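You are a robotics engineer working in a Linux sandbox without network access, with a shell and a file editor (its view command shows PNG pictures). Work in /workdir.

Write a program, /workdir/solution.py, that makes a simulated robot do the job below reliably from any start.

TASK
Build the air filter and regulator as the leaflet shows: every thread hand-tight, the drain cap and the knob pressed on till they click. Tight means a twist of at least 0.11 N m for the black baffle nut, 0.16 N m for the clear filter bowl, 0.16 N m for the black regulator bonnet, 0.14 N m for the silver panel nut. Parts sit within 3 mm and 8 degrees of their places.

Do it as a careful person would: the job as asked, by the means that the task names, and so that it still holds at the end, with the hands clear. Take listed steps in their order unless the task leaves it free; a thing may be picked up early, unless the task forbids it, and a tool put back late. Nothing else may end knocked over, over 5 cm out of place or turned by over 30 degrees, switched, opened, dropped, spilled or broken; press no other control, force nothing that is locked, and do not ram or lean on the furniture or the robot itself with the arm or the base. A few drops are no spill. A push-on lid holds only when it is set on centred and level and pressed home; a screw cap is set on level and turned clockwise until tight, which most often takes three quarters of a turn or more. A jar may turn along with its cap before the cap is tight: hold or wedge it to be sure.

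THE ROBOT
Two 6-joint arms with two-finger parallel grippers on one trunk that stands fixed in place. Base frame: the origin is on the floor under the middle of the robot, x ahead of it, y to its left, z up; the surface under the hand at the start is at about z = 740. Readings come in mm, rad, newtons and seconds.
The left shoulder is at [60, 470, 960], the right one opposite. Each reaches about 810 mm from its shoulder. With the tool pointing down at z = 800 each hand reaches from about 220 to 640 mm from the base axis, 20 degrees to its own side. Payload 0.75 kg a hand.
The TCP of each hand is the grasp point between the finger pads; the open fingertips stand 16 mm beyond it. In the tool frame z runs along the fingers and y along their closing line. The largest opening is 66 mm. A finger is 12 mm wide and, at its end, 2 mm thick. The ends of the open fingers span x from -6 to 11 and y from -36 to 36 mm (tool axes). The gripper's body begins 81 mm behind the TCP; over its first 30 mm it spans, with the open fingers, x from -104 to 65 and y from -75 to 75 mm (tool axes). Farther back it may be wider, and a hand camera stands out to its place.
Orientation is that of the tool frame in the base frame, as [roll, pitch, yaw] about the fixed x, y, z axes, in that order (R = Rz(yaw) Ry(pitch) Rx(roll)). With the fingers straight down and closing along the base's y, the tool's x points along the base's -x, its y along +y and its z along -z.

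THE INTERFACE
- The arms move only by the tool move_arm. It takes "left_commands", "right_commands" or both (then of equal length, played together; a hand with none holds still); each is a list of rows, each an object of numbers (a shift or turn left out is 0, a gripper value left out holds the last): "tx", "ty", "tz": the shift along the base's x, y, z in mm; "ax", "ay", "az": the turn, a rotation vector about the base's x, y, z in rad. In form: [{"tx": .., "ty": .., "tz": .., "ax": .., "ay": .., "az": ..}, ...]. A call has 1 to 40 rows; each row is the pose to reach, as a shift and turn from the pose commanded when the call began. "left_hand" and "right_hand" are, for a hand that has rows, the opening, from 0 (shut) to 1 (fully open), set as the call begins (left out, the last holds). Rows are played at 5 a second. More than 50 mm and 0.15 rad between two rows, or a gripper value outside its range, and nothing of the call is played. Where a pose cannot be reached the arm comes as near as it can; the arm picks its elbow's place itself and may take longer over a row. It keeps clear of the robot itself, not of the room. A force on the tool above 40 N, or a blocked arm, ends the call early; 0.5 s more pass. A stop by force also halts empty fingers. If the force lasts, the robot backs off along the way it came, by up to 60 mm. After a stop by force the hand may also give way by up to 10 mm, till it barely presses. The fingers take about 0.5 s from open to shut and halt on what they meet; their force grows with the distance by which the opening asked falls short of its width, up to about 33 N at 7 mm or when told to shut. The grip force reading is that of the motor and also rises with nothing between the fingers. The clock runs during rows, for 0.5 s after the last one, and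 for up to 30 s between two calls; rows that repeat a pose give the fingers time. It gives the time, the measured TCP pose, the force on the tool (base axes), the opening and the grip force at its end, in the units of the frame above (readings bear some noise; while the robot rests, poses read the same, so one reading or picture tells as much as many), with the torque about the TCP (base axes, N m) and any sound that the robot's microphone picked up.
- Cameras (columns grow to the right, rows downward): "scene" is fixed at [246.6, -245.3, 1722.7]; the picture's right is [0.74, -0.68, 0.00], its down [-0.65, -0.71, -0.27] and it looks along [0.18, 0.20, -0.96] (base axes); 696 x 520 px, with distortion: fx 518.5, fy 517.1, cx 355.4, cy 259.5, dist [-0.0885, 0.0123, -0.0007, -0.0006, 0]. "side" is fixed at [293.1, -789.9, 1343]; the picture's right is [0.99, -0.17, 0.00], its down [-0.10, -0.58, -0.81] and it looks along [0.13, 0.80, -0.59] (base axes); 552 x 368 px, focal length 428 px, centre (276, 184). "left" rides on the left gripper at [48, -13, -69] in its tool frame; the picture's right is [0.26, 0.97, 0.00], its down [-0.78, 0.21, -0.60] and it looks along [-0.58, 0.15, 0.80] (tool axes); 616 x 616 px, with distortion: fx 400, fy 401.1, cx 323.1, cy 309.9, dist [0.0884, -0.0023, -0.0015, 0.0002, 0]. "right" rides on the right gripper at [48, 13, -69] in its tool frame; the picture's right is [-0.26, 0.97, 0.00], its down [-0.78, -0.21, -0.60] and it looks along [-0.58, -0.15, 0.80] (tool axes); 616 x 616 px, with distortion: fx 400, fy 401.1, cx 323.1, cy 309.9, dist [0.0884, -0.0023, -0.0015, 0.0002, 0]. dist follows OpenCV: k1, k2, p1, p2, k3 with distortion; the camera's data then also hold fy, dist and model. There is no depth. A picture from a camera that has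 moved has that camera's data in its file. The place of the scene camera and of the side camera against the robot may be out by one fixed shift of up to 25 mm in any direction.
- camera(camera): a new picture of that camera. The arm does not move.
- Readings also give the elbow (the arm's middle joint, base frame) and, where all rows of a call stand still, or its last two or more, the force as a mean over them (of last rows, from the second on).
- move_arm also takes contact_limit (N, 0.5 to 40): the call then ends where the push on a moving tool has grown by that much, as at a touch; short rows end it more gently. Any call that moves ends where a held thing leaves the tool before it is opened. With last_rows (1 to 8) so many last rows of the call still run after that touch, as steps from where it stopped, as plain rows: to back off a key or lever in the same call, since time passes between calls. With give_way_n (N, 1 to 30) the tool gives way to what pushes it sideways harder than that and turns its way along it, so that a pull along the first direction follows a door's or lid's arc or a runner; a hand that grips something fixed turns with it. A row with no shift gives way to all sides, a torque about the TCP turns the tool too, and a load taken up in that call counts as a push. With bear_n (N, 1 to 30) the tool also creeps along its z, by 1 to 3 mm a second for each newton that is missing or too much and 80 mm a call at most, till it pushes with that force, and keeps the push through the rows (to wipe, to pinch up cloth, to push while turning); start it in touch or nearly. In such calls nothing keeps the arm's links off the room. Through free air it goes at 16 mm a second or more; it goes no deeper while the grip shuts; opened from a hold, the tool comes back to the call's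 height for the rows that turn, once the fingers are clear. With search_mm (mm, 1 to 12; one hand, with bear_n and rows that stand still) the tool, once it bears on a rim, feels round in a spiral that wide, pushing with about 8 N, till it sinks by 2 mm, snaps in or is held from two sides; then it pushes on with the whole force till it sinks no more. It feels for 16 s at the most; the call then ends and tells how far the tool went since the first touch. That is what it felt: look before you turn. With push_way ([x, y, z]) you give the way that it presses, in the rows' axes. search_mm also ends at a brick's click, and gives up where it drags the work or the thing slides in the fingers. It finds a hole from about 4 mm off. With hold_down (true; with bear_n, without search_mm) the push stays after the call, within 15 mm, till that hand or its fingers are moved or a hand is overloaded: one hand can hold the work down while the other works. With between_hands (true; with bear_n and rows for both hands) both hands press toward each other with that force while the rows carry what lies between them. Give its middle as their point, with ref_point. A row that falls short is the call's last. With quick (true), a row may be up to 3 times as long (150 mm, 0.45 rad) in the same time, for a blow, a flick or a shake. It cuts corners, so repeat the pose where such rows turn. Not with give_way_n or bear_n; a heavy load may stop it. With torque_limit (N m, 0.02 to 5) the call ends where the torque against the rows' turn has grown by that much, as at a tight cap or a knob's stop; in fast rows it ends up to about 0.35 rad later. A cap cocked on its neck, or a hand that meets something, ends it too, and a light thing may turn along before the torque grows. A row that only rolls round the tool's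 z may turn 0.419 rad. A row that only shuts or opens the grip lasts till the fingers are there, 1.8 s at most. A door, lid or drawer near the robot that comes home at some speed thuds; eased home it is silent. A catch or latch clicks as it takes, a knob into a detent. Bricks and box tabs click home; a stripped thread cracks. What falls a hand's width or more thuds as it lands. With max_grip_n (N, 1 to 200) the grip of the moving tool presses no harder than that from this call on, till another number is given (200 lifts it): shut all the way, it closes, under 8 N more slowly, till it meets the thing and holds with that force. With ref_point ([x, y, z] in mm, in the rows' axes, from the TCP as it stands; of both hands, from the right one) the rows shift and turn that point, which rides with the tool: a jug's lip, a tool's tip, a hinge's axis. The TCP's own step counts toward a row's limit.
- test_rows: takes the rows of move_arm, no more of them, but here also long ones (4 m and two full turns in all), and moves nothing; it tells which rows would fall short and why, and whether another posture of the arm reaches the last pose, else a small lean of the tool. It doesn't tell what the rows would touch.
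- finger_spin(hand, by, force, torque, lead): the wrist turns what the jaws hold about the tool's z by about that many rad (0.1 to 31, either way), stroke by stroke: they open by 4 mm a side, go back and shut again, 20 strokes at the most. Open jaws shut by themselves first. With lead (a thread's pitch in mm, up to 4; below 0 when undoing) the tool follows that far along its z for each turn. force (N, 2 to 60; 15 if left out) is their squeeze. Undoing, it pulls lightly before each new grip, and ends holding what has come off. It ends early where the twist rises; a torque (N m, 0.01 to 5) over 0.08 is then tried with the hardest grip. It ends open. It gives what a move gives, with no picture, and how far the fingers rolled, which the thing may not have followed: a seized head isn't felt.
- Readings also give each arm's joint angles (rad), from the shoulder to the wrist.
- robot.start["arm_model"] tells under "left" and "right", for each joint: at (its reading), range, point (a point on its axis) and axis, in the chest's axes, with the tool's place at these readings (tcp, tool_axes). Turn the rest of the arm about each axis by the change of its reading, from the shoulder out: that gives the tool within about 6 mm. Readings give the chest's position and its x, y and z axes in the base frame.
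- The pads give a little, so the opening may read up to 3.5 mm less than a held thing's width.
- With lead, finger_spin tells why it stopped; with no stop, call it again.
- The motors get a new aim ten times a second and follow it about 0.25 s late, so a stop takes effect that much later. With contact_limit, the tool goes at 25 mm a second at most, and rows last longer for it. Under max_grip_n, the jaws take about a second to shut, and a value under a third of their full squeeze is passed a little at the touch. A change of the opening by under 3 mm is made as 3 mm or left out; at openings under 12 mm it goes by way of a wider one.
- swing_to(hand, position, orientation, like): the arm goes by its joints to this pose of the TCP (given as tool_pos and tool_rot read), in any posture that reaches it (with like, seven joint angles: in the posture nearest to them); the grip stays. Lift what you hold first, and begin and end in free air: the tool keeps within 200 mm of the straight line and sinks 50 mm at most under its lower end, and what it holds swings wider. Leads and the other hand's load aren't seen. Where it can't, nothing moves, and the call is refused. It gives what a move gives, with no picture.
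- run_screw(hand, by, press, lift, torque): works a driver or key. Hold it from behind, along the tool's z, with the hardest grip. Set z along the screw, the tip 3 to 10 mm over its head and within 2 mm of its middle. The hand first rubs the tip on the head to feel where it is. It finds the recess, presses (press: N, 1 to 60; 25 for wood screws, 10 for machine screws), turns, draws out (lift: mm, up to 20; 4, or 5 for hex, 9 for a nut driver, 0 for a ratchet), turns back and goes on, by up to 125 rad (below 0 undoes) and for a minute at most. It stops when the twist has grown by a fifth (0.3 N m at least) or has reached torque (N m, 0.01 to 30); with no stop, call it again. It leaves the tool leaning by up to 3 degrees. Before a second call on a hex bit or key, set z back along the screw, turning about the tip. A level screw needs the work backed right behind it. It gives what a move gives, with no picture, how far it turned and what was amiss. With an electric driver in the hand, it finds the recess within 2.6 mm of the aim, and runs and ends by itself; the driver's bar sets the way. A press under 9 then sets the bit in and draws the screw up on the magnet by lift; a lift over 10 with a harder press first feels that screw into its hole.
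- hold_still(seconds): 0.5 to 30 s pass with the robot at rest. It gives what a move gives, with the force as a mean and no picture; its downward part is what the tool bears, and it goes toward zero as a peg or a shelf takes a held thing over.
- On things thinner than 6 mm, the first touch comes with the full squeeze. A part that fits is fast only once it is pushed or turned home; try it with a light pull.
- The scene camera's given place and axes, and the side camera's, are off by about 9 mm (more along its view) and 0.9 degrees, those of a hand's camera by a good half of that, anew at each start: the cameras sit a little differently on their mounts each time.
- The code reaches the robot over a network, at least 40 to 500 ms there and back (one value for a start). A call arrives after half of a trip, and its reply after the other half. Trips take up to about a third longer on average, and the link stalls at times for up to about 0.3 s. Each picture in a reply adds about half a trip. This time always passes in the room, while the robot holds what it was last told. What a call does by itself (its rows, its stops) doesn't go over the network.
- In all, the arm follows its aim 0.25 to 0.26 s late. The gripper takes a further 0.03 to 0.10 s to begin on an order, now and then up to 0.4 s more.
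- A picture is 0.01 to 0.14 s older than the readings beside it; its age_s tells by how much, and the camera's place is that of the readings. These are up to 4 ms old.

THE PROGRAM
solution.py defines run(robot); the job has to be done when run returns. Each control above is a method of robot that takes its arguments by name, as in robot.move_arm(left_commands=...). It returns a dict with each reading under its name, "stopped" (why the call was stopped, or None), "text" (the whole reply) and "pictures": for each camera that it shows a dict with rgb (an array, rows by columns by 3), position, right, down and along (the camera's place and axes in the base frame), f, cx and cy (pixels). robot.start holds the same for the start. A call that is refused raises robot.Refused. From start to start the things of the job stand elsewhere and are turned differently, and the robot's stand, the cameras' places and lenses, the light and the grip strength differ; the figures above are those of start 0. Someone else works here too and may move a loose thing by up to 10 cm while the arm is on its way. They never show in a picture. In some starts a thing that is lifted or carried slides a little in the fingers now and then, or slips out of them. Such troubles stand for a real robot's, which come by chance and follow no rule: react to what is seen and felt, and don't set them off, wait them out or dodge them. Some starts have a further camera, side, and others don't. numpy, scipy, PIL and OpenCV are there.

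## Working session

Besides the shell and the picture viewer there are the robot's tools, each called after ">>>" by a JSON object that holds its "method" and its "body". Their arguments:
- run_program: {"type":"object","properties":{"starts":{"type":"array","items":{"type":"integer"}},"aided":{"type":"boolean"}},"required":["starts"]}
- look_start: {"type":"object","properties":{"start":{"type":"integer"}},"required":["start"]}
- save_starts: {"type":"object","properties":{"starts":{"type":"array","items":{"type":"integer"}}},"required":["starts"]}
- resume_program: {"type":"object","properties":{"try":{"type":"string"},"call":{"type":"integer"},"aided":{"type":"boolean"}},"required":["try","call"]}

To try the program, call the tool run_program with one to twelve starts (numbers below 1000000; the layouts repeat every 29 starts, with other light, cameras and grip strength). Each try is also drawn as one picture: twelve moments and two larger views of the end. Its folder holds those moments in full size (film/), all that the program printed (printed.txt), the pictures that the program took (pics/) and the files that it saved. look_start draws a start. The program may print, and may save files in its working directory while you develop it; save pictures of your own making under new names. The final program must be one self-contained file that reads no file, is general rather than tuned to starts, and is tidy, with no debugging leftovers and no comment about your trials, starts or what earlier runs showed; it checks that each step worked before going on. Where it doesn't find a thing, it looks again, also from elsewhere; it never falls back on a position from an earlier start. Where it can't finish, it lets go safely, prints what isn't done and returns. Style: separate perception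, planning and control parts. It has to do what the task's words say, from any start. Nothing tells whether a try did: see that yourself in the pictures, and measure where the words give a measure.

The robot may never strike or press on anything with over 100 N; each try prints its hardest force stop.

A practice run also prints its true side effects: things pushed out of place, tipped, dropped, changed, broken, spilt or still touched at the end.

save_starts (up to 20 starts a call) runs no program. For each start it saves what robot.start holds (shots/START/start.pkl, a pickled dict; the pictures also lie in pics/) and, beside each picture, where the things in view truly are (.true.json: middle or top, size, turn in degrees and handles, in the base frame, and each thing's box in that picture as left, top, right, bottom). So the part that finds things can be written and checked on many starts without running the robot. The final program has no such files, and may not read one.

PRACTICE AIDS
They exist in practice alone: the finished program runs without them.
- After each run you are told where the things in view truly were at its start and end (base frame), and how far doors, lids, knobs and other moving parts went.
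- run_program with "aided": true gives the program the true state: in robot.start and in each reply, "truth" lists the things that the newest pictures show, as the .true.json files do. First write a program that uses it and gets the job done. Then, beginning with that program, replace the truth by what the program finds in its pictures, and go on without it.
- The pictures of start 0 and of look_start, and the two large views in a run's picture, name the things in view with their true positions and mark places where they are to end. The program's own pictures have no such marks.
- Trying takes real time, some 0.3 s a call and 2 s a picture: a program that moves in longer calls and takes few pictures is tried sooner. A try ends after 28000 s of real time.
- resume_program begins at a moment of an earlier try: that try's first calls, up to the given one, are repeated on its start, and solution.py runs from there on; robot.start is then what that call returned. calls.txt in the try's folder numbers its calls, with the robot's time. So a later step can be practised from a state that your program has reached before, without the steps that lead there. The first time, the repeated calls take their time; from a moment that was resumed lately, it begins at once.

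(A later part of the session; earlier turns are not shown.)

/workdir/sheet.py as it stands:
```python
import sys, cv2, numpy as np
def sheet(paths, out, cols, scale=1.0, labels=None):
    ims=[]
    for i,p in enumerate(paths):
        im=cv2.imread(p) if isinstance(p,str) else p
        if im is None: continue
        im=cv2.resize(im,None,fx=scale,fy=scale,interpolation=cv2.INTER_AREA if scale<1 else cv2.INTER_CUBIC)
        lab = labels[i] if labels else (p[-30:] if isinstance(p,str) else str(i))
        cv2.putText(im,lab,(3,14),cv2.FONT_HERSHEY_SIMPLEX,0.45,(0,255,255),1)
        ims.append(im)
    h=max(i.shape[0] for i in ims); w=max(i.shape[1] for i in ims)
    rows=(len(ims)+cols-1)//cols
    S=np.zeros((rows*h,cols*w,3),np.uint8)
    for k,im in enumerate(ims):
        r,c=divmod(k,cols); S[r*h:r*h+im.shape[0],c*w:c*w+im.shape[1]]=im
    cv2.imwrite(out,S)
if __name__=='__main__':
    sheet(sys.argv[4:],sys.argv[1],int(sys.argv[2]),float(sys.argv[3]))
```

```bash
cd /workdir; cat src/60_control.py src/65_search.py src/70_job.py dev/rec.py dev/e19.py; cat mk.sh
```

```text
# =====================================================================================
# Control: the arms
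# =====================================================================================

class Setback(Exception):
    """A step did not go as planned."""


def usual_lags(angles):
    """How far each joint rests from its aim after falling, and after rising."""
    out = (UPPER_ARM * np.sin(angles[1] + ELBOW_BEND) + FOREARM * np.sin(angles[1] + angles[2])) / 1000
    return np.array([[3, 8 + 73 * out, 13.5, 3, 3.5, 3.2], [-2.4, -9 + 28 * out, 0, -3, -2.5, -3]]) / 1000


class Arm:
    """Moves a hand to true poses. Each joint trails its aim by a lag that depends on the way
    it last moved, so the aim is led by that much, and the lags are learnt as it goes."""

    ROWS_PER_CALL = 20

    def __init__(self, robot, scene, hand):
        self.robot, self.scene, self.hand, self.model = robot, scene, hand, scene.hands[hand]
        self.learnt = np.zeros((2, 6))
        self.aim, self.reply, self.held = None, robot.start, None

    @property
    def pose(self):
        return self.model.tool.pose

    def take(self, reply):
        self.reply = reply
        self.scene.follow(reply)

    def look(self):
        return Picture(self.robot.camera(camera=self.hand)["pictures"][self.hand])

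    def swing(self, angles):
        """Goes through free air to these angles, after which the aim is known exactly."""
        tool = tool_at(self.hand, angles)
        place = {"position": tool[:3, 3].round(1).tolist(),
                 "orientation": Rotation.from_matrix(tool[:3, :3]).as_euler("xyz").round(3).tolist()}
        self.take(self.robot.swing_to(hand=self.hand, like=np.insert(angles, 2, 0).tolist(), **place))
        rotation = Rotation.from_euler("xyz", place["orientation"]).as_matrix()
        self.aim = joints_for(self.hand, frame(place["position"], rotation))

    def paced(self, aims, pace):
        """The aims with more in between, so that no row is too long."""
        rows, last = [], self.aim
        for aim in aims:
            for count in range(1, 200):
                between = np.linspace(last, aim, count + 1)
                tools = tool_at(self.hand, between)
                steps = np.array([difference(*pair) for pair in zip(tools[1:], tools)])
                if (np.linalg.norm(steps.reshape(-1, 2, 3), axis=2) < [pace, 0.14]).all():
                    break
            rows.extend(between[1:])
            last = aim
        return rows

    def play(self, aims, pace=45, **options):
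        aims = self.paced(aims, pace)
        for first in range(0, len(aims), self.ROWS_PER_CALL):
            batch, origin = aims[first:first + self.ROWS_PER_CALL], tool_at(self.hand, self.aim)
            rows = [dict(zip(("tx", "ty", "tz", "ax", "ay", "az"),
                             difference(tool_at(self.hand, aim), origin).tolist())) for aim in batch]
            self.take(self.robot.move_arm(**{self.hand + "_commands": rows}, **options))
            self.aim = batch[-1]
            if "commanded pose is now" in self.reply["text"]:
                self.aim = self.model.angles - usual_lags(self.model.angles).mean(0)
                raise Setback(self.reply["stopped"] or "the arm fell short")

    def follow(self, path, rest=2, pace=45, free=True, **options):
        """Leads the joints along a path of angles."""
        last, joints = self.model.angles, np.arange(6)
        lag, rising, asked, aims = last - self.aim, np.zeros(6, int), np.zeros(6, bool), []
        for angles in path:
            moving = np.abs(angles - last) > 3e-4
            rising, asked = np.where(moving, angles > last, rising), asked | moving
            wanted = np.where(asked, (usual_lags(angles) + self.learnt)[rising, joints], lag)
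            if np.abs(wanted - lag).max() > 0.012:
                aims.append(last - lag - 0.8 * (wanted - lag))
            lag, last = wanted, np.where(moving, angles, last)
            aims.append(last - lag)
        self.play(aims + aims[-1:] * rest, pace, **options)
        if free and rest:
            self.learnt[rising, joints] += 0.25 * asked * np.clip(self.model.angles - last, -0.01, 0.01)

    def slide(self, goal, stride=20.0, **how):
        """Moves the tool in a straight line."""
        start = self.pose
        step = difference(goal, start)
        count = int(max(np.linalg.norm(step[:3]) / stride, np.linalg.norm(step[3:]) / 0.12)) + 1
        line = np.array([nudged(start, step * share) for share in np.arange(1, count + 1) / count])
        self.follow(self.model.angles_for(line), **how)

    def fly(self, goal):
        self.follow(flight(self.model, goal, cruise_height(self.scene, self.held)))

    def park(self):
        if np.linalg.norm(self.pose[:3, 3] - parking(self.hand)[:3, 3]) > 40:
            self.fly(parking(self.hand))

    def set_fingers(self, opening, force=200):
        if abs(opening - self.model.opening) < 1 and self.held is None:
            return
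        self.play([self.aim] * (7 if force < 200 else 3),
                  **{self.hand + "_hand": float(opening / FULL_OPENING), "max_grip_n": force})


# =====================================================================================
# Control: looking for things
# =====================================================================================

class Crew:
    """Both arms, and the looking that they do."""

    SURE, LIKELY, POSSIBLE = 0.45, 0.22, 0.1

    def __init__(self, robot):
        self.robot, self.scene = robot, Scene(robot.start)
        self.arms = {hand: Arm(robot, self.scene, hand) for hand in HANDS}

    def other(self, arm):
        return next(other for other in self.arms.values() if other is not arm)

    def look(self, arm, *parts):
        """Takes a picture and says, for each of these parts, whether it showed as expected."""
        picture = arm.look()
        self.scene.sight(arm.hand, picture, self.scene.body, 0.6)
        return [self.scene.sight(arm.hand, picture, part) is not None for part in parts]

    def wake(self):
        """Finds how the cameras sit on the hands, where the body is, and how true the arms are."""
        scene = self.scene
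        for hand, arm in self.arms.items():
            mounted = scene.sight_fingers(hand, Picture(self.robot.start["pictures"][hand]))
            arm.swing(joints_for(hand, parking(hand)))
            if not mounted:
                scene.sight_fingers(hand, arm.look())
        if not any(scene.sight_body_from_afar(Picture(self.robot.camera(camera="scene")["pictures"]["scene"]))
                   for _ in range(3)):
            raise Setback("the body is nowhere to be seen")
        for hand, arm in self.arms.items():
            self.other(arm).park()
            for distance, elevation, heading in ((330, 1.0, None), (250, 0.6, 0)):
                arm.fly(plan_view(scene, hand, apply(scene.body.pose, 50 * UP), distance, elevation, heading))
                self.look(arm)

    def view(self, spot, distance, elevation):
        """What a camera sees of a spot in the body's frame."""
        point = apply(self.scene.body.pose, spot)
        arm = min(self.arms.values(), key=lambda arm: np.linalg.norm(point - SHOULDER[arm.hand]))
        self.other(arm).park()
        arm.set_fingers(FULL_OPENING)
        arm.fly(plan_view(self.scene, arm.hand, point, distance, elevation))
        picture = arm.look()
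        self.scene.sight(arm.hand, picture, self.scene.body, 0.6)
        return Clutter(self.scene, arm.hand, picture)

    def search(self, parts):
        """Looks for parts, first where they were, until each has shown well or no place is left."""
        scene, kinds = self.scene, [part.kind for part in parts]
        last = [apply(inverse(scene.body.pose), part.middle) for part in parts if part.known]
        for part in parts:
            part.known = False
        spots, finds, leads = search_spots(), [], list(last)
        for _ in range(20 + len(parts)):
            chosen = sorted_out(finds, self.POSSIBLE)
            doubtful = [find.middle for find in chosen if not find.close and (find.merit < self.SURE or last)]
            all_likely = sum(find.merit > self.LIKELY for find in chosen) == len(parts)
            if leads or doubtful and (all_likely or not len(spots)):
                spot = leads.pop() if leads else doubtful[-1]
                clutter = self.view(spot, 175, 1.1)
                finds = [find for find in finds if np.linalg.norm(find.middle - spot) > 25]
                for find in clutter.finds(kinds, closely=spot):
                    find.close = np.linalg.norm(find.middle - spot) < 45
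                    finds.append(find)
            elif len(spots) and not all_likely:
                spot = next_spot(spots, last)
                clutter = self.view(spot, 320, 1.35)
                finds += clutter.finds(kinds)
                spots = spots[~clutter.shows(spots, 20) & (np.linalg.norm(spots - spot, axis=1) > 50)]
            else:
                break
        for find in sorted_out(finds, self.POSSIBLE):
            part = parts[kinds.index(find.rest.kind)]
            part.lies(scene, find.pose, find.rest.spread)


# =====================================================================================
# The job
# =====================================================================================

class Job(Crew):
    def pick(self, part, grasp):
        arm, model = self.arms[grasp.hand], self.scene.hands[grasp.hand]
        self.other(arm).park()
        arm.set_fingers(grasp.opening)
        over = max(column[-1] for column in part.kind.shape.columns(part.pose)) - apply(part.pose, UP * grasp.hold.height)[2]
        arm.fly(shifted(part.pose @ grasp.tool, UP * (over + 35)))
        seen = self.look(arm, part)
        arm.slide(shifted(part.pose @ grasp.tool, UP * (over + 12)))
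        seen += self.look(arm, part)
        if not any(seen):
            raise Setback("it is not where it was")
        arm.slide(shifted(part.pose @ grasp.tool, UP * 4), stride=8)
        self.look(arm, part)
        arm.slide(part.pose @ grasp.tool)
        self.trace("pick", difference(arm.pose, part.pose @ grasp.tool))
        arm.set_fingers(0, part.kind.squeeze)
        self.trace("width", model.opening, grasp.hold.width, arm.reply[arm.hand + "_grasp_force"])
        self.scene.pinched(arm.hand, part, grasp.pinch)
        arm.held, before = part, part.seen_from(model.tool)
        arm.slide(shifted(arm.pose, UP * 25), stride=8)
        seen = self.look(arm, part)
        self.trace("held", seen, difference(part.seen_from(model.tool), before))

    def bring(self, arm, goal, **how):
        arm.slide(aligned(arm.pose, arm.held.pose, goal), **how)

    def release(self, arm, grasp):
        part = arm.held
        part.hang_on(self.scene.room)
        part.loosen((0.7, 0.7, 1.5, 0.02, 0.02, 0))
        arm.set_fingers(grasp.opening)
        arm.held = None

    def insert(self, part, grasp):
        arm, kind, scene = self.arms[grasp.hand], part.kind, self.scene
        helper = self.other(arm)
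        hover = scene.seat_of(kind, kind.entry + 22)
        tool = hover @ grasp.tool
        arm.fly(aligned(tool, tool @ part.seen_from(arm.model.tool), hover))
        self.look(arm, part)
        across = grasp.spin - SENSE[arm.hand] * np.pi / 2
        view = plan_view(scene, helper.hand, scene.seat_of(kind, kind.entry)[:3, 3], 230, 0.35, across)
        helper.set_fingers(FULL_OPENING)
        helper.fly(view)
        self.look(helper, part)
        for above in (9, 3):
            self.bring(arm, scene.seat_of(kind, kind.entry + above))
            seen = self.look(arm, part) + self.look(helper, part)
            self.trace("at", above, seen, self.off(part))
        for height in np.r_[np.arange(kind.entry - 4, kind.seat + kind.drop, -12), kind.seat + (kind.drop or -3)]:
            self.bring(arm, scene.seat_of(kind, height), stride=3, free=False)
            self.trace("down", height, self.off(part), arm.reply[arm.hand + "_ft_force"])
            if self.off(part)[2] > height + 3:
                break
        self.look(arm, part), self.look(helper, part)
        self.trace("end", self.off(part))
        self.release(arm, grasp)
        arm.slide(shifted(arm.pose, UP * 30), stride=8)
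        seen = self.look(arm, part) + self.look(helper, part)
        self.trace("left", seen, self.off(part))

    def off(self, part):
        pose = part.seen_from(self.scene.body)
        return np.r_[pose[:3, 3] - part.kind.axis, np.degrees(pose[:2, 2])]


# ---- dev only ----
import pickle, time, re, glob
np.set_printoptions(suppress=True, linewidth=200, precision=1)
class Rec:
    """records all calls"""
    def __init__(s, robot): s._r = robot; s.start = robot.start; s.Refused = robot.Refused; s.log = [dict(f='start', k={}, r=s._slim(robot.start))]; s.note = {}; s.base = 0; s.checks = {}
    def _slim(s, r):
        d = dict(r); d['pictures'] = {c: {**p, 'rgb': cv2.imencode('.png', p['rgb'])[1]} for c, p in r.get('pictures', {}).items()}
        return d
    def n(s): return s.base + len(s.log) - 1
    def __getattr__(s, f):
        def call(**k):
            r = getattr(s._r, f)(**k); s.log.append(dict(f=f, k=k, r=s._slim(r), note=dict(s.note), n=s.n() + 1, fits=[]))
            odd = [l for l in r['text'].split('\n') if not re.match(r'(left|right)[_ ]|time_s|chest|truth|stops so far', l) and l.strip()] if f != 'camera' else []
            if r.get('stopped') or odd: print('!!', s.n(), f, (' | '.join(odd) or r.get('stopped')).replace('; the commanded pose is now the measured one', ' [reset]')[:300])
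            return r
        return call
    def save(s): pickle.dump(s.log, open('log.pkl', 'wb')); pickle.dump(s.checks, open('checks.pkl', 'wb'))
def truth_pose(t, kind):
    a, b = np.radians(t['yaw']), np.radians(t['tilt'])
    up = np.array([np.cos(a) * np.sin(b), np.sin(a) * np.sin(b), np.cos(b)])
    return pointing(np.array(t['centre']) - up * kind.height / 2, up)
def _fmt(x):
    if isinstance(x, np.ndarray) and x.shape == (6,): x = x * np.repeat([1, 57.3], 3)
    return str(np.round(x, 1)) if isinstance(x, (float, np.floating)) else str(x)
def _trace(self, *a): print(' ', self.robot.n(), *map(_fmt, a))
Job.trace = _trace
REC = []
_fit = Scene.fit
def _logged_fit(self, hand, picture, link):
    cam = self.hands[hand].camera; before = link.seen_from(cam); s = _fit(self, hand, picture, link)
    if REC and 'fits' in REC[0].log[-1]:
        f = EdgeFit(picture, link.shapes, self.blockers(hand, link)); pose = before if s is None else s.pose
        REC[0].log[-1]['fits'].append(dict(name=link.kind.name if isinstance(link, Part) else 'body', before=before, pose=pose, doubt=self.belief.doubt(cam, link),
            support=s and s.support, surprise=s and s.surprise, px=picture.project(apply(pose, f.outline(pose)[:, 0])), state=get_state(REC[1]) if isinstance(link, Part) and False else None,
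            camera=cam.pose, parts=[p.pose if p.known else None for p in self.parts], body=self.body.pose, tools={h: (m.tool.pose, m.opening) for h, m in self.hands.items()}))
    return s
Scene.fit = _logged_fit
def get_state(job):
    B = job.scene.belief; ix = {id(l): i for i, l in enumerate(B.links)}
    plain = lambda o, skip=(): {k: v for k, v in vars(o).items() if isinstance(v, (bool, int, float, str, np.ndarray, type(None))) and k not in skip}
    return pickle.loads(pickle.dumps(dict(cov=B.covariance, links=[(ix.get(id(l.parent)), plain(l, ('parent',))) for l in B.links],
        hands={h: plain(m) for h, m in job.scene.hands.items()}, arms={h: (plain(a, ('held',)), ix.get(id(a.held))) for h, a in job.arms.items()})))
def set_state(job, st):
    B = job.scene.belief; B.covariance = st['cov']
    for l, (p, d) in zip(B.links, st['links']): l.parent = None if p is None else B.links[p]; vars(l).update(d)
    for h, m in job.scene.hands.items(): vars(m).update(st['hands'][h]); m.tool.shapes = finger_shapes(round(m.opening, 1))
    for h, a in job.arms.items():
        vars(a).update(st['arms'][h][0])
        i = st['arms'][h][1]; a.held = None if i is None else B.links[i]
def check(job, name):
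    r = job.robot; r.checks[name] = (r.n(), get_state(job), r.first); print('CHECK', name, r.n())
def begin(robot, resume=None):
    robot = Rec(robot); robot.first = robot.log[0]['r']
    if resume:
        n, st, first = pickle.load(open(glob.glob('/workdir/runs/%s*/checks.pkl' % resume[0])[0], 'rb'))[resume[1]]
        now = robot.start; robot.first = first
        robot.start = {**first, 'pictures': {c: {**p, 'rgb': cv2.imdecode(p['rgb'], -1)} for c, p in first['pictures'].items()}}
    job = Job(robot); REC[:] = [robot, job]
    if resume:
        set_state(job, st); robot.base = n
        if 'left_tool_pos' in now:
            print('resumed', [np.abs(difference(read_pose(now, h), job.scene.hands[h].read)).max().round(2) for h in HANDS]); job.scene.follow(now)
    return job
def aided_survey(job):
    sc, robot = job.scene, job.robot
    for h, arm in job.arms.items():
        ok = sc.sight_fingers(h, Picture(robot.start['pictures'][h]))
        arm.swing(joints_for(h, parking(h)))
        if not ok: print('fingers', h, sc.sight_fingers(h, arm.look()))
    T = {t['name']: t for t in robot.start['truth']}
    T.update({t['name']: t for t in robot.camera(camera='scene')['truth']})
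    o = np.array(T['clear filter bowl']['centre'][:2]) - [540, 190]
    sc.body.put(None, frame((490 + o[0], -15 + o[1], 754)), (5, 5, 0.3, .001, .001, .01))
    for p in sc.parts:
        t = T[p.kind.name]; p.known = True
        p.put(sc.room, truth_pose(t, p.kind), (2, 2, .4, .004, .004, 0) if t['tilt'] == 0 else (2, 2, 2, .06, .06, 0))
    for h, arm in job.arms.items():
        job.other(arm).park()
        for dist, el, dh in ((300, 1.0, 0), (220, .5, .5), (220, .6, -.5)):
            pt = apply(sc.body.pose, UP * 50); arm.fly(plan_view(sc, h, pt, dist, el, np.arctan2(*(pt - SHOULDER[h])[1::-1]) + dh)); job.look(arm)
RESUME=('028','turned')
def run(robot):
    job=begin(robot,RESUME)
    try: go(job)
    except Setback as e: print(e)
    finally: job.robot.save()
def tz(job,name):
    T={t['name']:t for t in job.robot.camera(camera='scene')['truth']}; t=T.get(name); return t and (t['centre'][2],t['yaw'],t['tilt'])
def go(job):
    sc=job.scene; p=sc.parts[7]; arm=job.arms['left']; helper=job.other(arm); kind=p.kind
    g=lambda spin:Grasp('left',kind.holds[0],np.radians(35),np.radians(spin))
    job.release(arm,g(0)); z=112
    for k in range(10):
        path=lambda spins,z:arm.model.angles_for(np.array([sc.seat_of(kind,z)@g(s).tool for s in spins]))
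        arm.set_fingers(32); arm.follow(path(np.linspace(-90,-10,11),z+.5))
        p.put(sc.body,frame(kind.axis+UP*z),(.3,.3,1.5,.01,.01,0)); s=job.look(arm,p)+job.look(helper,p); z=job.off(p)[2]
        job.trace(k,s,job.off(p),tz(job,kind.name),difference(arm.pose,sc.seat_of(kind,z)@g(-10).tool)[:3])
        arm.set_fingers(0,15)
        try: arm.follow(path(np.linspace(-10,-90,17),z-2),free=False,torque_limit=0.2)
        except Setback as e: print('stop',e); check(job,'stop'); break
    job.trace(tz(job,kind.name))
    check(job,'turned')
#!/bin/sh
# usage: sh mk.sh dev/eN.py
cat src/*.py dev/rec.py "$@" > solution.py
```

```bash
cd /workdir; cat src/45_finding.py; cat lib.py; cat dev/e17.py dev/e18.py dev/e14.py; ls runs
```

```text
# =====================================================================================
# Perception: finding the parts that lie about. What differs from the bare mat and table is
# matched with each part's silhouette in the ways it can rest, then with its edges and colour.
# Poses are in the body's frame. Colours are logarithms of red, green and blue, less the mat's.
# =====================================================================================

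WOOD = np.array([0.28, 0.02, -0.21], np.float32)
GROUND = np.array([column for shape in [WORK_AREA, *BODY_SHAPES[:2], STANDS[0]]
                   for column in shape.columns(np.eye(4))])
LEANS = np.radians([18, 29, 40])


def paint(canvas, picture, shapes, pose, origin=(0, 0)):
    """Adds the silhouette of shapes that have this pose before the camera."""
    for lump in (lump for shape in shapes for lump in shape.lumps):
        points = apply(pose, lump)
        points = points[points[:, 2] > 4]
        if len(points) > 2:
            pixels = np.clip(picture.project(points) - origin, -3000, 3000)
            cv2.fillConvexPoly(canvas, cv2.convexHull(np.rint(pixels * 8).astype(np.int32)), 1, shift=3)
    return canvas


@lru_cache(maxsize=None)
def disc(radius):
    return cv2.getStructuringElement(cv2.MORPH_ELLIPSE, (2 * radius + 1,) * 2)


def grown(mask, pixels):
    return cv2.dilate(mask.astype(np.uint8), disc(pixels)) > 0


def within(block, points):
    return ((points > block.low) & (points < block.high))[..., :2].all(-1)


def likeness(kind, colours):
    """From 0 to 1, how well colours go with a part."""
    own = np.array(kind.colours)
    change = colours[..., None, :] - own
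    hue = change.std(-1) / (0.07 + 0.25 * own.std(-1))
    return np.exp(-(hue ** 2 + (change.mean(-1) / (0.7 if kind.shiny else 0.4)) ** 2) / 2).max(-1)


@dataclass
class Rest:
    """A way in which a part may lie: how it is turned, on what, and how sure that makes its pose."""
    kind: Kind
    rotation: np.ndarray
    ground: float
    spread: tuple
    leaning: bool = False

    @cached_property
    def level(self):
        """The height of the part's middle."""
        return self.ground - ((self.kind.shape.rings - UP * self.kind.height / 2) @ self.rotation[2]).min()

    def along(self, eye, ray):
        middle = eye + ray * (self.level - eye[2]) / min(ray[2], -0.05)
        return frame(middle - self.rotation[:, 2] * self.kind.height / 2, self.rotation)

    def odds(self, pose):
        """Near 1 for a pose that is usual, not sunk into the ground, and borne by it."""
        points = apply(pose, self.kind.shape.rings.reshape(-1, 3))
        outside = np.maximum(beside(GROUND, points), points[:, 2:] - GROUND[:, 6])
        if self.leaning:
            unborne = outside[:, 1].min() - 1
        else:
            unborne = beside(GROUND[GROUND[:, 6] == self.ground], apply(pose, UP * self.kind.height / 2)).min()
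        return (1.0 if self.rotation[2, 2] > 0.7 else 0.8) * np.exp(-(max(-outside.min() - 1.5, unborne, 0) / 5) ** 2)


def rests_near(kind, point, tilts):
    """The ways in which a part may rest about here, in lists of those that differ only a little."""
    around = point + about_z(np.arange(8) * np.pi / 4)[:, :, 0] * (10 + 0.3 * kind.height)
    grounds = np.where(beside(GROUND, np.vstack([around, point])) <= 0, GROUND[:, 6], -np.inf).max(1)
    count = 18 if kind.height > 50 else 12
    for ground, tilt in product(np.unique(grounds[np.isfinite(grounds)]), tilts):
        if np.sin(tilt) < 0.01:
            yield [Rest(kind, about_y(tilt), ground, (3, 3, 0.6, 0.006, 0.006, 0))]
        else:
            yield [Rest(kind, about_z(heading) @ about_y(tilt), ground, (3, 3, 0.8, 0.04, 0.04, 0.17))
                   for heading in np.arange(count // 2 if kind.reversible else count) * 2 * np.pi / count]
    outward = (point - np.clip(point, MAT.low + kind.radius, MAT.high - kind.radius))[:2]
    if min(tilts, default=1) < 0.01 and max(kind.radius - 10, 0) < np.linalg.norm(outward) < 2 * kind.radius + 10:
        yield [Rest(kind, about_z(np.arctan2(*outward[::-1])) @ about_y(lean), WORK_AREA.high[2],
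                    (3, 3, 1.5, 0.12, 0.12, 0), leaning=True) for lean in LEANS]


@dataclass
class Find:
    rest: Rest
    pose: np.ndarray
    merit: float
    close: bool = False

    @property
    def middle(self):
        return apply(self.pose, UP * self.rest.kind.height / 2)

    def overlaps(self, other):
        mine, theirs = (np.array(find.rest.kind.shape.columns(find.pose)) for find in (self, other))
        return beside(mine, theirs).min() < 0 or beside(theirs, mine).min() < 0


class Clutter:
    """What a hand's picture shows besides the mat, the table and all that is known."""

    def __init__(self, scene, hand, picture):
        self.picture, camera = picture, scene.hands[hand].camera
        self.body = scene.body.seen_from(camera)
        self.blockers = scene.blockers(hand, None)
        size = picture.rgb.shape[:2]
        self.eye = inverse(self.body)[:3, 3]
        self.rays = picture.rays(np.indices(size)[::-1].reshape(2, -1).T).reshape(*size, 3) @ self.body[:3, :3]
        on_mat, on_table = (self.eye + self.rays * (self.eye[2] - top) / np.maximum(-self.rays[..., 2:], 1e-3)
                            for top in (MAT.high[2], WORK_AREA.high[2]))
        mat = within(MAT, on_mat)
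        wood = within(WORK_AREA, on_table) & ~mat & ~within(MAT, on_table)
        self.scale = picture.focal[0] / (self.eye[2] - MAT.high[2])

        model = scene.hands[hand]
        self.hidden = paint(np.zeros(size, np.uint8), picture, model.tool.shapes, model.tool.seen_from(camera)) > 0
        known = paint(np.zeros(size, np.uint8), picture, LEAFLET + STANDS[1:], self.body)
        for shape, pose in self.blockers:
            paint(known, picture, [] if shape is MAT_CORE else [shape], pose)
        self.open = ~grown(known, 3) & (mat | within(WORK_AREA, on_table))
        margin = int(1.5 + 1.5 * self.scale)
        mat, wood = ~grown(~mat, margin), ~grown(~wood, margin)

        self.colour = np.log(cv2.GaussianBlur(picture.rgb.astype(np.float32), (0, 0), 0.8) + 6)
        self.colour -= self.light(mat & self.open, wood & self.open)
        hue = WOOD - WOOD.mean()
        woodiness = np.where(mat | wood, wood, np.clip(self.colour @ hue / (hue @ hue), 0, 1)).astype(np.float32)
        oddness = self.oddness(self.colour - woodiness[..., None] * WOOD, np.where(mat, 0.045, 0.11), 0.65)
        self.odd = np.where(self.open, np.clip(oddness - 0.5, 0, 1), 0.5).astype(np.float32)

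    @staticmethod
    def oddness(change, tint, shade):
        """Over 1 where a change of colour is more than shade or grain can make."""
        brighter = change.mean(-1)
        hue = np.linalg.norm(change - brighter[..., None], axis=-1)
        return np.hypot(hue / (tint + 0.12 * np.abs(brighter)), brighter / np.where(brighter > 0, 0.27, shade))

    def light(self, mat, wood):
        """The colour that the mat would have at each pixel."""
        bare = np.where(wood[..., None], self.colour - WOOD, self.colour)[::4, ::4]
        ground = (mat | wood)[::4, ::4]
        light = np.median(bare[ground], axis=0) if ground.any() else np.zeros(3)
        for tint, span in ((0.16, 60), (0.1, 30), (0.07, 16)):
            weight = (ground & (self.oddness(bare - light, tint, 0.3) < 1.0)).astype(np.float32)
            blur = partial(cv2.GaussianBlur, ksize=(0, 0), sigmaX=span * self.scale / 4)
            light = (blur(bare * weight[..., None]) + 0.02 * light) / (blur(weight) + 0.02)[..., None]
        return cv2.resize(light.astype(np.float32), self.colour.shape[1::-1])

    def shows(self, points, radius):
        """Whether each of these places is in clear and near view, with so much room round it."""
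        points = apply(self.body, points)
        pixels = np.rint(self.picture.project(points)).astype(int)
        inside = self.picture.contains(pixels) & (points[:, 2] > 0) & (np.linalg.norm(points, axis=1) < 430)
        room = cv2.distanceTransform(np.pad(~self.hidden, 1).astype(np.uint8), cv2.DIST_L2, 3)
        pixels[~inside] = 0
        return inside & (room[pixels[:, 1], pixels[:, 0]] * points[:, 2] > radius * self.picture.focal[0])

    def patches(self):
        """The pixels (columns and rows) of each odd patch that is large enough for a part."""
        odd = cv2.medianBlur(self.odd, 5) > 0.5
        count, labels = cv2.connectedComponents(grown(odd, 2).astype(np.uint8))
        pixels, labels = np.argwhere(odd)[:, ::-1], labels[odd]
        patches = (pixels[labels == label] for label in range(1, count))
        return [patch for patch in patches if len(patch) > 25 * self.scale ** 2]

    def silhouette(self, kind, pose):
        """A part's silhouette with a border, and the pixel at which the middle of that is."""
        seen = self.body @ pose
        middle = apply(seen, UP * kind.height / 2)
        pixel = np.rint(self.picture.project(middle)).astype(int)
        half = int(min(np.abs(self.picture.project(apply(seen, kind.shape.rings)) - pixel).max(), 300)) + 5
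        canvas = np.zeros((2 * half + 1,) * 2, np.uint8)
        return paint(canvas, self.picture, [kind.shape], seen, pixel - half), pixel

    @staticmethod
    def around(image, low, high, fill):
        """The part of an image from one pixel to another, filled out where it has none."""
        size = np.array(image.shape[1::-1])
        first, last = np.clip(low, 0, size), np.clip(high + 1, 0, size)
        part = np.full((*(high + 1 - low)[::-1], *image.shape[2:]), fill, image.dtype)
        if (last > first).all():
            (a, b), (c, d) = first - low, last - low
            part[b:d, a:c] = image[first[1]:last[1], first[0]:last[0]]
        return part

    @staticmethod
    def rims(inside):
        """A band within a silhouette's edge, and one outside it."""
        width = max(3, len(inside) // 30)
        return (inside - cv2.erode(inside, disc(width)),
                cv2.dilate(inside, disc(width + 1)) - cv2.dilate(inside, disc(1)))

    def match(self, rest, low, high):
        """Where between two pixels a part's rim best has odd pixels inside it and plain ones outside."""
        middle = (low + high) // 2
        inside, _ = self.silhouette(rest.kind, rest.along(self.eye, self.rays[middle[1], middle[0]]))
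        inner, outer = (band.astype(np.float32) / max(int(band.sum()), 1) for band in self.rims(inside))
        half = len(inside) // 2
        merits = cv2.matchTemplate(self.around(self.odd, low - half, high + half, 0.5), inner - outer, cv2.TM_CCORR)
        row, column = np.unravel_index(merits.argmax(), merits.shape)
        return Find(rest, rest.along(self.eye, self.rays[low[1] + row, low[0] + column]), float(merits.max()))

    def looks_like(self, kind, pose):
        """How much the pixels in and round a part's silhouette speak for it."""
        inside, pixel = self.silhouette(kind, pose)
        odd, open_, colour = (self.around(image, pixel - len(inside) // 2, pixel + len(inside) // 2, 0)
                              for image in (self.odd, self.open, self.colour))
        inner, outer = (odd[(band > 0) & open_] for band in self.rims(inside))
        weights = cv2.erode(inside, disc(1)) * open_ * odd ** 2
        if min(len(inner), len(outer), weights.sum()) < 8:
            return 0.0
        shown = len(inner) / self.rims(inside)[0].sum()
        return float(np.sqrt(max(inner.mean() - outer.mean(), 0) * shown)
                     * likeness(kind, np.average(colour, (0, 1), weights)))

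    def confirmed(self, find):
        """The find with its pose fitted to the edges, and a merit that counts them too."""
        rest, axes = find.rest, np.kron(np.eye(2), self.body[:3, :3])
        sighting = EdgeFit(self.picture, [rest.kind.shape], self.blockers).best(
            self.body @ find.pose, axes @ np.diag(np.square(rest.spread)) @ axes.T)
        if sighting is None:
            return Find(rest, find.pose, 0.0)
        pose = inverse(self.body) @ sighting.pose
        edges = max(sighting.merit - 0.35, 0) / 0.5 * (1 - np.exp(-sighting.samples / 30))
        found = Find(rest, pose, self.looks_like(rest.kind, pose) * edges * rest.odds(pose))
        found.info = (self.looks_like(rest.kind, pose), sighting.support, sighting.surprise, sighting.samples, rest.odds(pose))
        return found

    def finds_at(self, patch, kind, tilts):
        low, high = patch.min(0), patch.max(0)
        ray = self.rays[tuple((low + high)[::-1] // 2)]
        point = self.eye + ray * (min(kind.radius, kind.height / 2) - 8 - self.eye[2]) / min(ray[2], -0.05)
        radius = kind.radius * self.picture.focal[0] / np.linalg.norm(point - self.eye)
        if (likeness(kind, self.colour[patch[:, 1], patch[:, 0]]) > 0.2).sum() > 0.45 * radius ** 2:
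            for rests in rests_near(kind, point, tilts):
                find = max((self.match(rest, low, high) for rest in rests), key=lambda find: find.merit)
                if find.merit > 0.12 and self.looks_like(kind, find.pose) * find.rest.odds(find.pose) > 0.18:
                    yield self.confirmed(find)

    def finds(self, kinds, closely=None):
        """All that may be one of these parts, or with closely all near that spot. Away from
        it, odd ways to lie are tried only where standing explains little."""
        finds, thorough = [], closely is not None
        for patch in self.patches():
            if thorough:
                spot = apply(self.body, closely)
                apart = np.linalg.norm(patch - self.picture.project(spot), axis=1).min()
                if apart * spot[2] > 25 * self.picture.focal[0]:
                    continue
            standing = [find for kind in kinds for find in self.finds_at(patch, kind, kind.rests[:1])]
            best = max(standing, key=lambda find: find.merit, default=None)
            finds += standing
            if (thorough or best is None or best.merit < 0.5
                    or self.silhouette(best.rest.kind, best.pose)[0].sum() < 0.6 * len(patch)):
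                finds += [find for kind in kinds for find in self.finds_at(patch, kind, kind.rests[1:])]
        return finds


def sorted_out(finds, least):
    """The best finds such that no part is found twice and no two in the same place."""
    chosen = []
    for find in sorted(finds, key=lambda find: -find.merit):
        if find.merit > least and not any(find.rest.kind is other.rest.kind or find.overlaps(other) for other in chosen):
            chosen.append(find)
    return chosen
import glob as _g, json, pickle, glob, time, sys, os
for _f in sorted(_g.glob('/workdir/src/*.py')): exec(compile(open(_f).read(),_f,'exec'))
sys.path.insert(0,'/workdir')
from sheet import sheet
np.set_printoptions(suppress=True,linewidth=200,precision=2)
def truth(s):
    th={}
    for f in glob.glob(f'/workdir/shots/{s}/pics/*.true.json'):
        for t in json.load(open(f))['things']: th[t['name']]=t
    return th
def start(s): return pickle.load(open(f'/workdir/shots/{s}/start.pkl','rb'))
def draw(pic,uv,k=1,col=(0,255,255),box=None,gamma=0.7,im=None):
    if box is None: box=(0,0,pic.rgb.shape[1],pic.rgb.shape[0])
    if im is None:
        a=np.pad(pic.rgb,((400,400),(400,400),(0,0)))[box[1]+400:box[3]+400,box[0]+400:box[2]+400,::-1]
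        im=cv2.resize((255*(a/255.)**gamma).astype('u1'),None,fx=k,fy=k,interpolation=cv2.INTER_CUBIC)
    for u,v in np.asarray(uv).reshape(-1,2):
        if abs(u)<5000 and abs(v)<5000: cv2.circle(im,(int(round(((u-box[0]+.5)*k-.5)*16)),int(round(((v-box[1]+.5)*k-.5)*16))),10 if k<2 else 16,col,-1,cv2.LINE_AA,4)
    return im
def loadlog(run):
    L=pickle.load(open(glob.glob(f'/workdir/runs/{run}*/log.pkl')[0],'rb'))
    for d in L:
        for p in d['r'].get('pictures',{}).values(): p['rgb']=cv2.imdecode(p['rgb'],-1)
    return L
def wire(pic,T,corners,im,k=1,col=(0,255,255)):
    c=np.asarray(corners,float)
    for i in range(len(c)):
        for j in range(i):
            if (np.abs(c[i]-c[j])>1e-6).sum()==1:
                P=pic.project(apply(T,np.linspace(c[i],c[j],8)))
                cv2.polylines(im,[np.rint((P+.5)*k).astype(np.int32)],False,col,1,cv2.LINE_AA)
    return im
def box_corners(low, high): return np.array(list(product(*zip(low, high))), float)
def truth_pose(t, kind):
    a, b = np.radians(t['yaw']), np.radians(t['tilt'])
    up = np.array([np.cos(a) * np.sin(b), np.sin(a) * np.sin(b), np.cos(b)])
    return pointing(np.array(t['centre']) - up * kind.height / 2, up)
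def fitsheet(run,sel,k=1,half=None,cols=5,scale=1.,names=None):
    """sel: call numbers (or filter); crops about the fitted parts"""
    L=loadlog(run); ims=[]; lab=[]
    for d in L:
        if d['f']!='camera' or not (sel(d) if callable(sel) else d['n'] in sel): continue
        h=d['k']['camera']; pic=Picture(d['r']['pictures'][h]); F=[f for f in d['fits'] if f['name']!='body']
        box=None
        if half and F and len(F[-1]['px']): c=F[-1]['px'].mean(0).astype(int); box=(c[0]-half,c[1]-half,c[0]+half,c[1]+half)
        elif half: continue
        im=draw(pic,[],k,box=box)
        for f in d['fits']: im=draw(pic,f['px'],k,(0,255,255) if f['name']=='body' else (0,0,255),box,im=im)
        ims.append(im); lab.append('%d%s '%(d['n'],h[0])+' '.join('%s %.2f/%.0f'%(f['name'].split()[-1][:4],f['support'] or 0,f['surprise'] or 0) for f in d['fits']))
    sheet(ims,'/workdir/v/a.png',cols,scale,lab)
def survey_views(s,run='012'):
    L=pickle.load(open('/workdir/runs/%s_start%d/log.pkl'%(run,s),'rb')); V=[]
    for d in L:
        if d['f']=='camera' and d['k']['camera']!='scene' and d.get('fits'):
            h=d['k']['camera']; p=dict(d['r']['pictures'][h]); p['rgb']=cv2.imdecode(p['rgb'],-1); f=d['fits'][0]
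            cam=f['body']@inverse(f['pose']); fix=cam@inverse(f['camera'])
            V.append(dict(n=d['n'],hand=h,pic=Picture(p),camera=cam,body=f['body'],support=f['support'],tools={k:((fix if k==h else np.eye(4))@t,o) for k,(t,o) in f['tools'].items()}))
    return V
class _L:
    def __init__(s,**k): vars(s).update(k)
def view_scene(v,s=None):
    sc=Scene(start(0)); sc.body.put(None,v['body'],0)
    for h,m in sc.hands.items():
        t,o=v['tools'][h]; m.tool.put(None,t,0); m.tool.shapes=finger_shapes(round(o,1))
        if h==v['hand']: m.camera.put(None,v['camera'],0)
    return sc
RESUME=('025',6)
def run(robot):
    job=begin(robot,RESUME)
    try: go(job)
    except Setback as e: print(e)
    finally: job.robot.save()
def go(job):
    sc=job.scene
    for i,p in enumerate(job.scene.parts[:8]):
        if RESUME and i<RESUME[1]: continue
        check(job,i)
        job.search([p]); print(p.known,p.middle,p.pose[:3,2]*100)
        r=plan_route(job.scene,p); t=r[0]
        print(p.kind.name,len(r),t.take.hand,np.degrees([t.take.tilt,t.take.spin,t.leave.spin]))
        job.pick(p,t.take)
        if i==7: check(job,'nut'); break
        job.insert(p,t.leave)
RESUME=('027','nut')
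def run(robot):
    job=begin(robot,RESUME)
    try: go(job)
    except Setback as e: print(e)
    finally: job.robot.save()
def tz(job,name):
    T={t['name']:t for t in job.robot.camera(camera='scene')['truth']}; t=T.get(name); return t and (t['centre'],t['yaw'],t['tilt'])
def go(job):
    sc=job.scene; p=sc.parts[7]; arm=job.arms['left']; helper=job.other(arm); kind=p.kind
    acc=Access(sc,Obstacles(sc,p),kind,sc.seat_of(kind),lift=25,tilts=(-.01,.9))
    for i,t in enumerate(TILTS):
        ok=np.isfinite(acc.costs[0,0,i])
        if ok.any() and round(np.degrees(t))%10==0: print(round(np.degrees(t)),[int(round(x)) for x in np.degrees(wrap(SPINS[acc.costs[0,0,i]<3.5]))])
    g=Grasp('left',kind.holds[0],np.radians(30),np.radians(-5))
    hover=sc.seat_of(kind,kind.entry+22); tool=hover@g.tool
    arm.fly(aligned(tool, tool @ p.seen_from(arm.model.tool), hover)); job.look(arm,p)
    helper.set_fingers(66); helper.fly(plan_view(sc,helper.hand,sc.seat_of(kind,kind.entry)[:3,3],260,0.35,np.radians(75))); job.look(helper,p)
    for above in (9,3):
        job.bring(arm,sc.seat_of(kind,kind.entry+above)); job.trace(above,job.look(arm,p)+job.look(helper,p),job.off(p))
    for h in (113,110,107):
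        job.bring(arm,sc.seat_of(kind,h),stride=2,free=False); job.trace(h,job.look(arm,p)+job.look(helper,p),job.off(p),arm.reply['left_ft_force'],tz(job,kind.name))
        if job.off(p)[2]>h+1.5: break
    check(job,'on')
    axis=sc.seat_of(kind)[:3,3]
    for k in range(5):
        start=shifted(arm.pose,-2*UP); path=np.array([swung(start,axis,about_z(-a)) for a in np.radians([5,10,15,20])])
        arm.follow(arm.model.angles_for(path),free=False,torque_limit=0.3)
        job.trace(k,job.look(arm,p)+job.look(helper,p),job.off(p),arm.reply['left_ft_force'],np.array(arm.reply['left_wrist_torque'])*100,tz(job,kind.name))
    check(job,'turned')
RESUME=('023',2)
def run(robot):
    job=begin(robot,RESUME)
    try: go(job)
    except Setback as e: print(e)
    finally: job.robot.save()
def go(job):
    sc=job.scene; p=sc.parts[1]; arm=job.arms['right']; h=job.other(arm)
    def at(z): return frame(apply(sc.body.pose,FILTER+UP*z),tool_axes(np.radians(48),np.radians(25)))@frame((-7.0,0,-17))
    arm.slide(shifted(arm.pose,UP*50)); arm.set_fingers(45.5); arm.fly(at(80)); job.look(arm,p); job.look(h,p)
    arm.slide(at(69)); job.look(arm,p); job.trace(arm.model.opening,difference(arm.pose,at(69)))
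    for z in (65,62,59,56,53,50,47):
        arm.slide(at(z),stride=2,free=False); p.loosen((1,1,3,.05,.05,0)); s=job.look(arm,p)+job.look(h,p)
        job.trace(z,difference(arm.pose,at(z))[:3],arm.reply['right_ft_force'],s,job.off(p))
    arm.slide(at(80)); p.loosen((1,1,1,.02,.02,0)); job.trace(job.look(arm,p)+job.look(h,p),job.off(p)); check(job,2)
003_start0
004_start0
005_start0
006_start0
007_start0
008_start0
008_start1
009_start0
010_start0
011_start0
012_start15
012_start16
012_start19
012_start2
012_start23
012_start27
012_start28
012_start35
012_start4
012_start9
013_start0
014_start0
015_start0
016_start0
017_start0
018_start0
019_start0
020_start0
021_start0
022_start0
023_start0
024_start0
025_start0
026_start0
026_start10
026_start15
026_start16
026_start19
026_start2
026_start22
026_start27
026_start5
026_start9
027_start0
028_start0
029_start0
```

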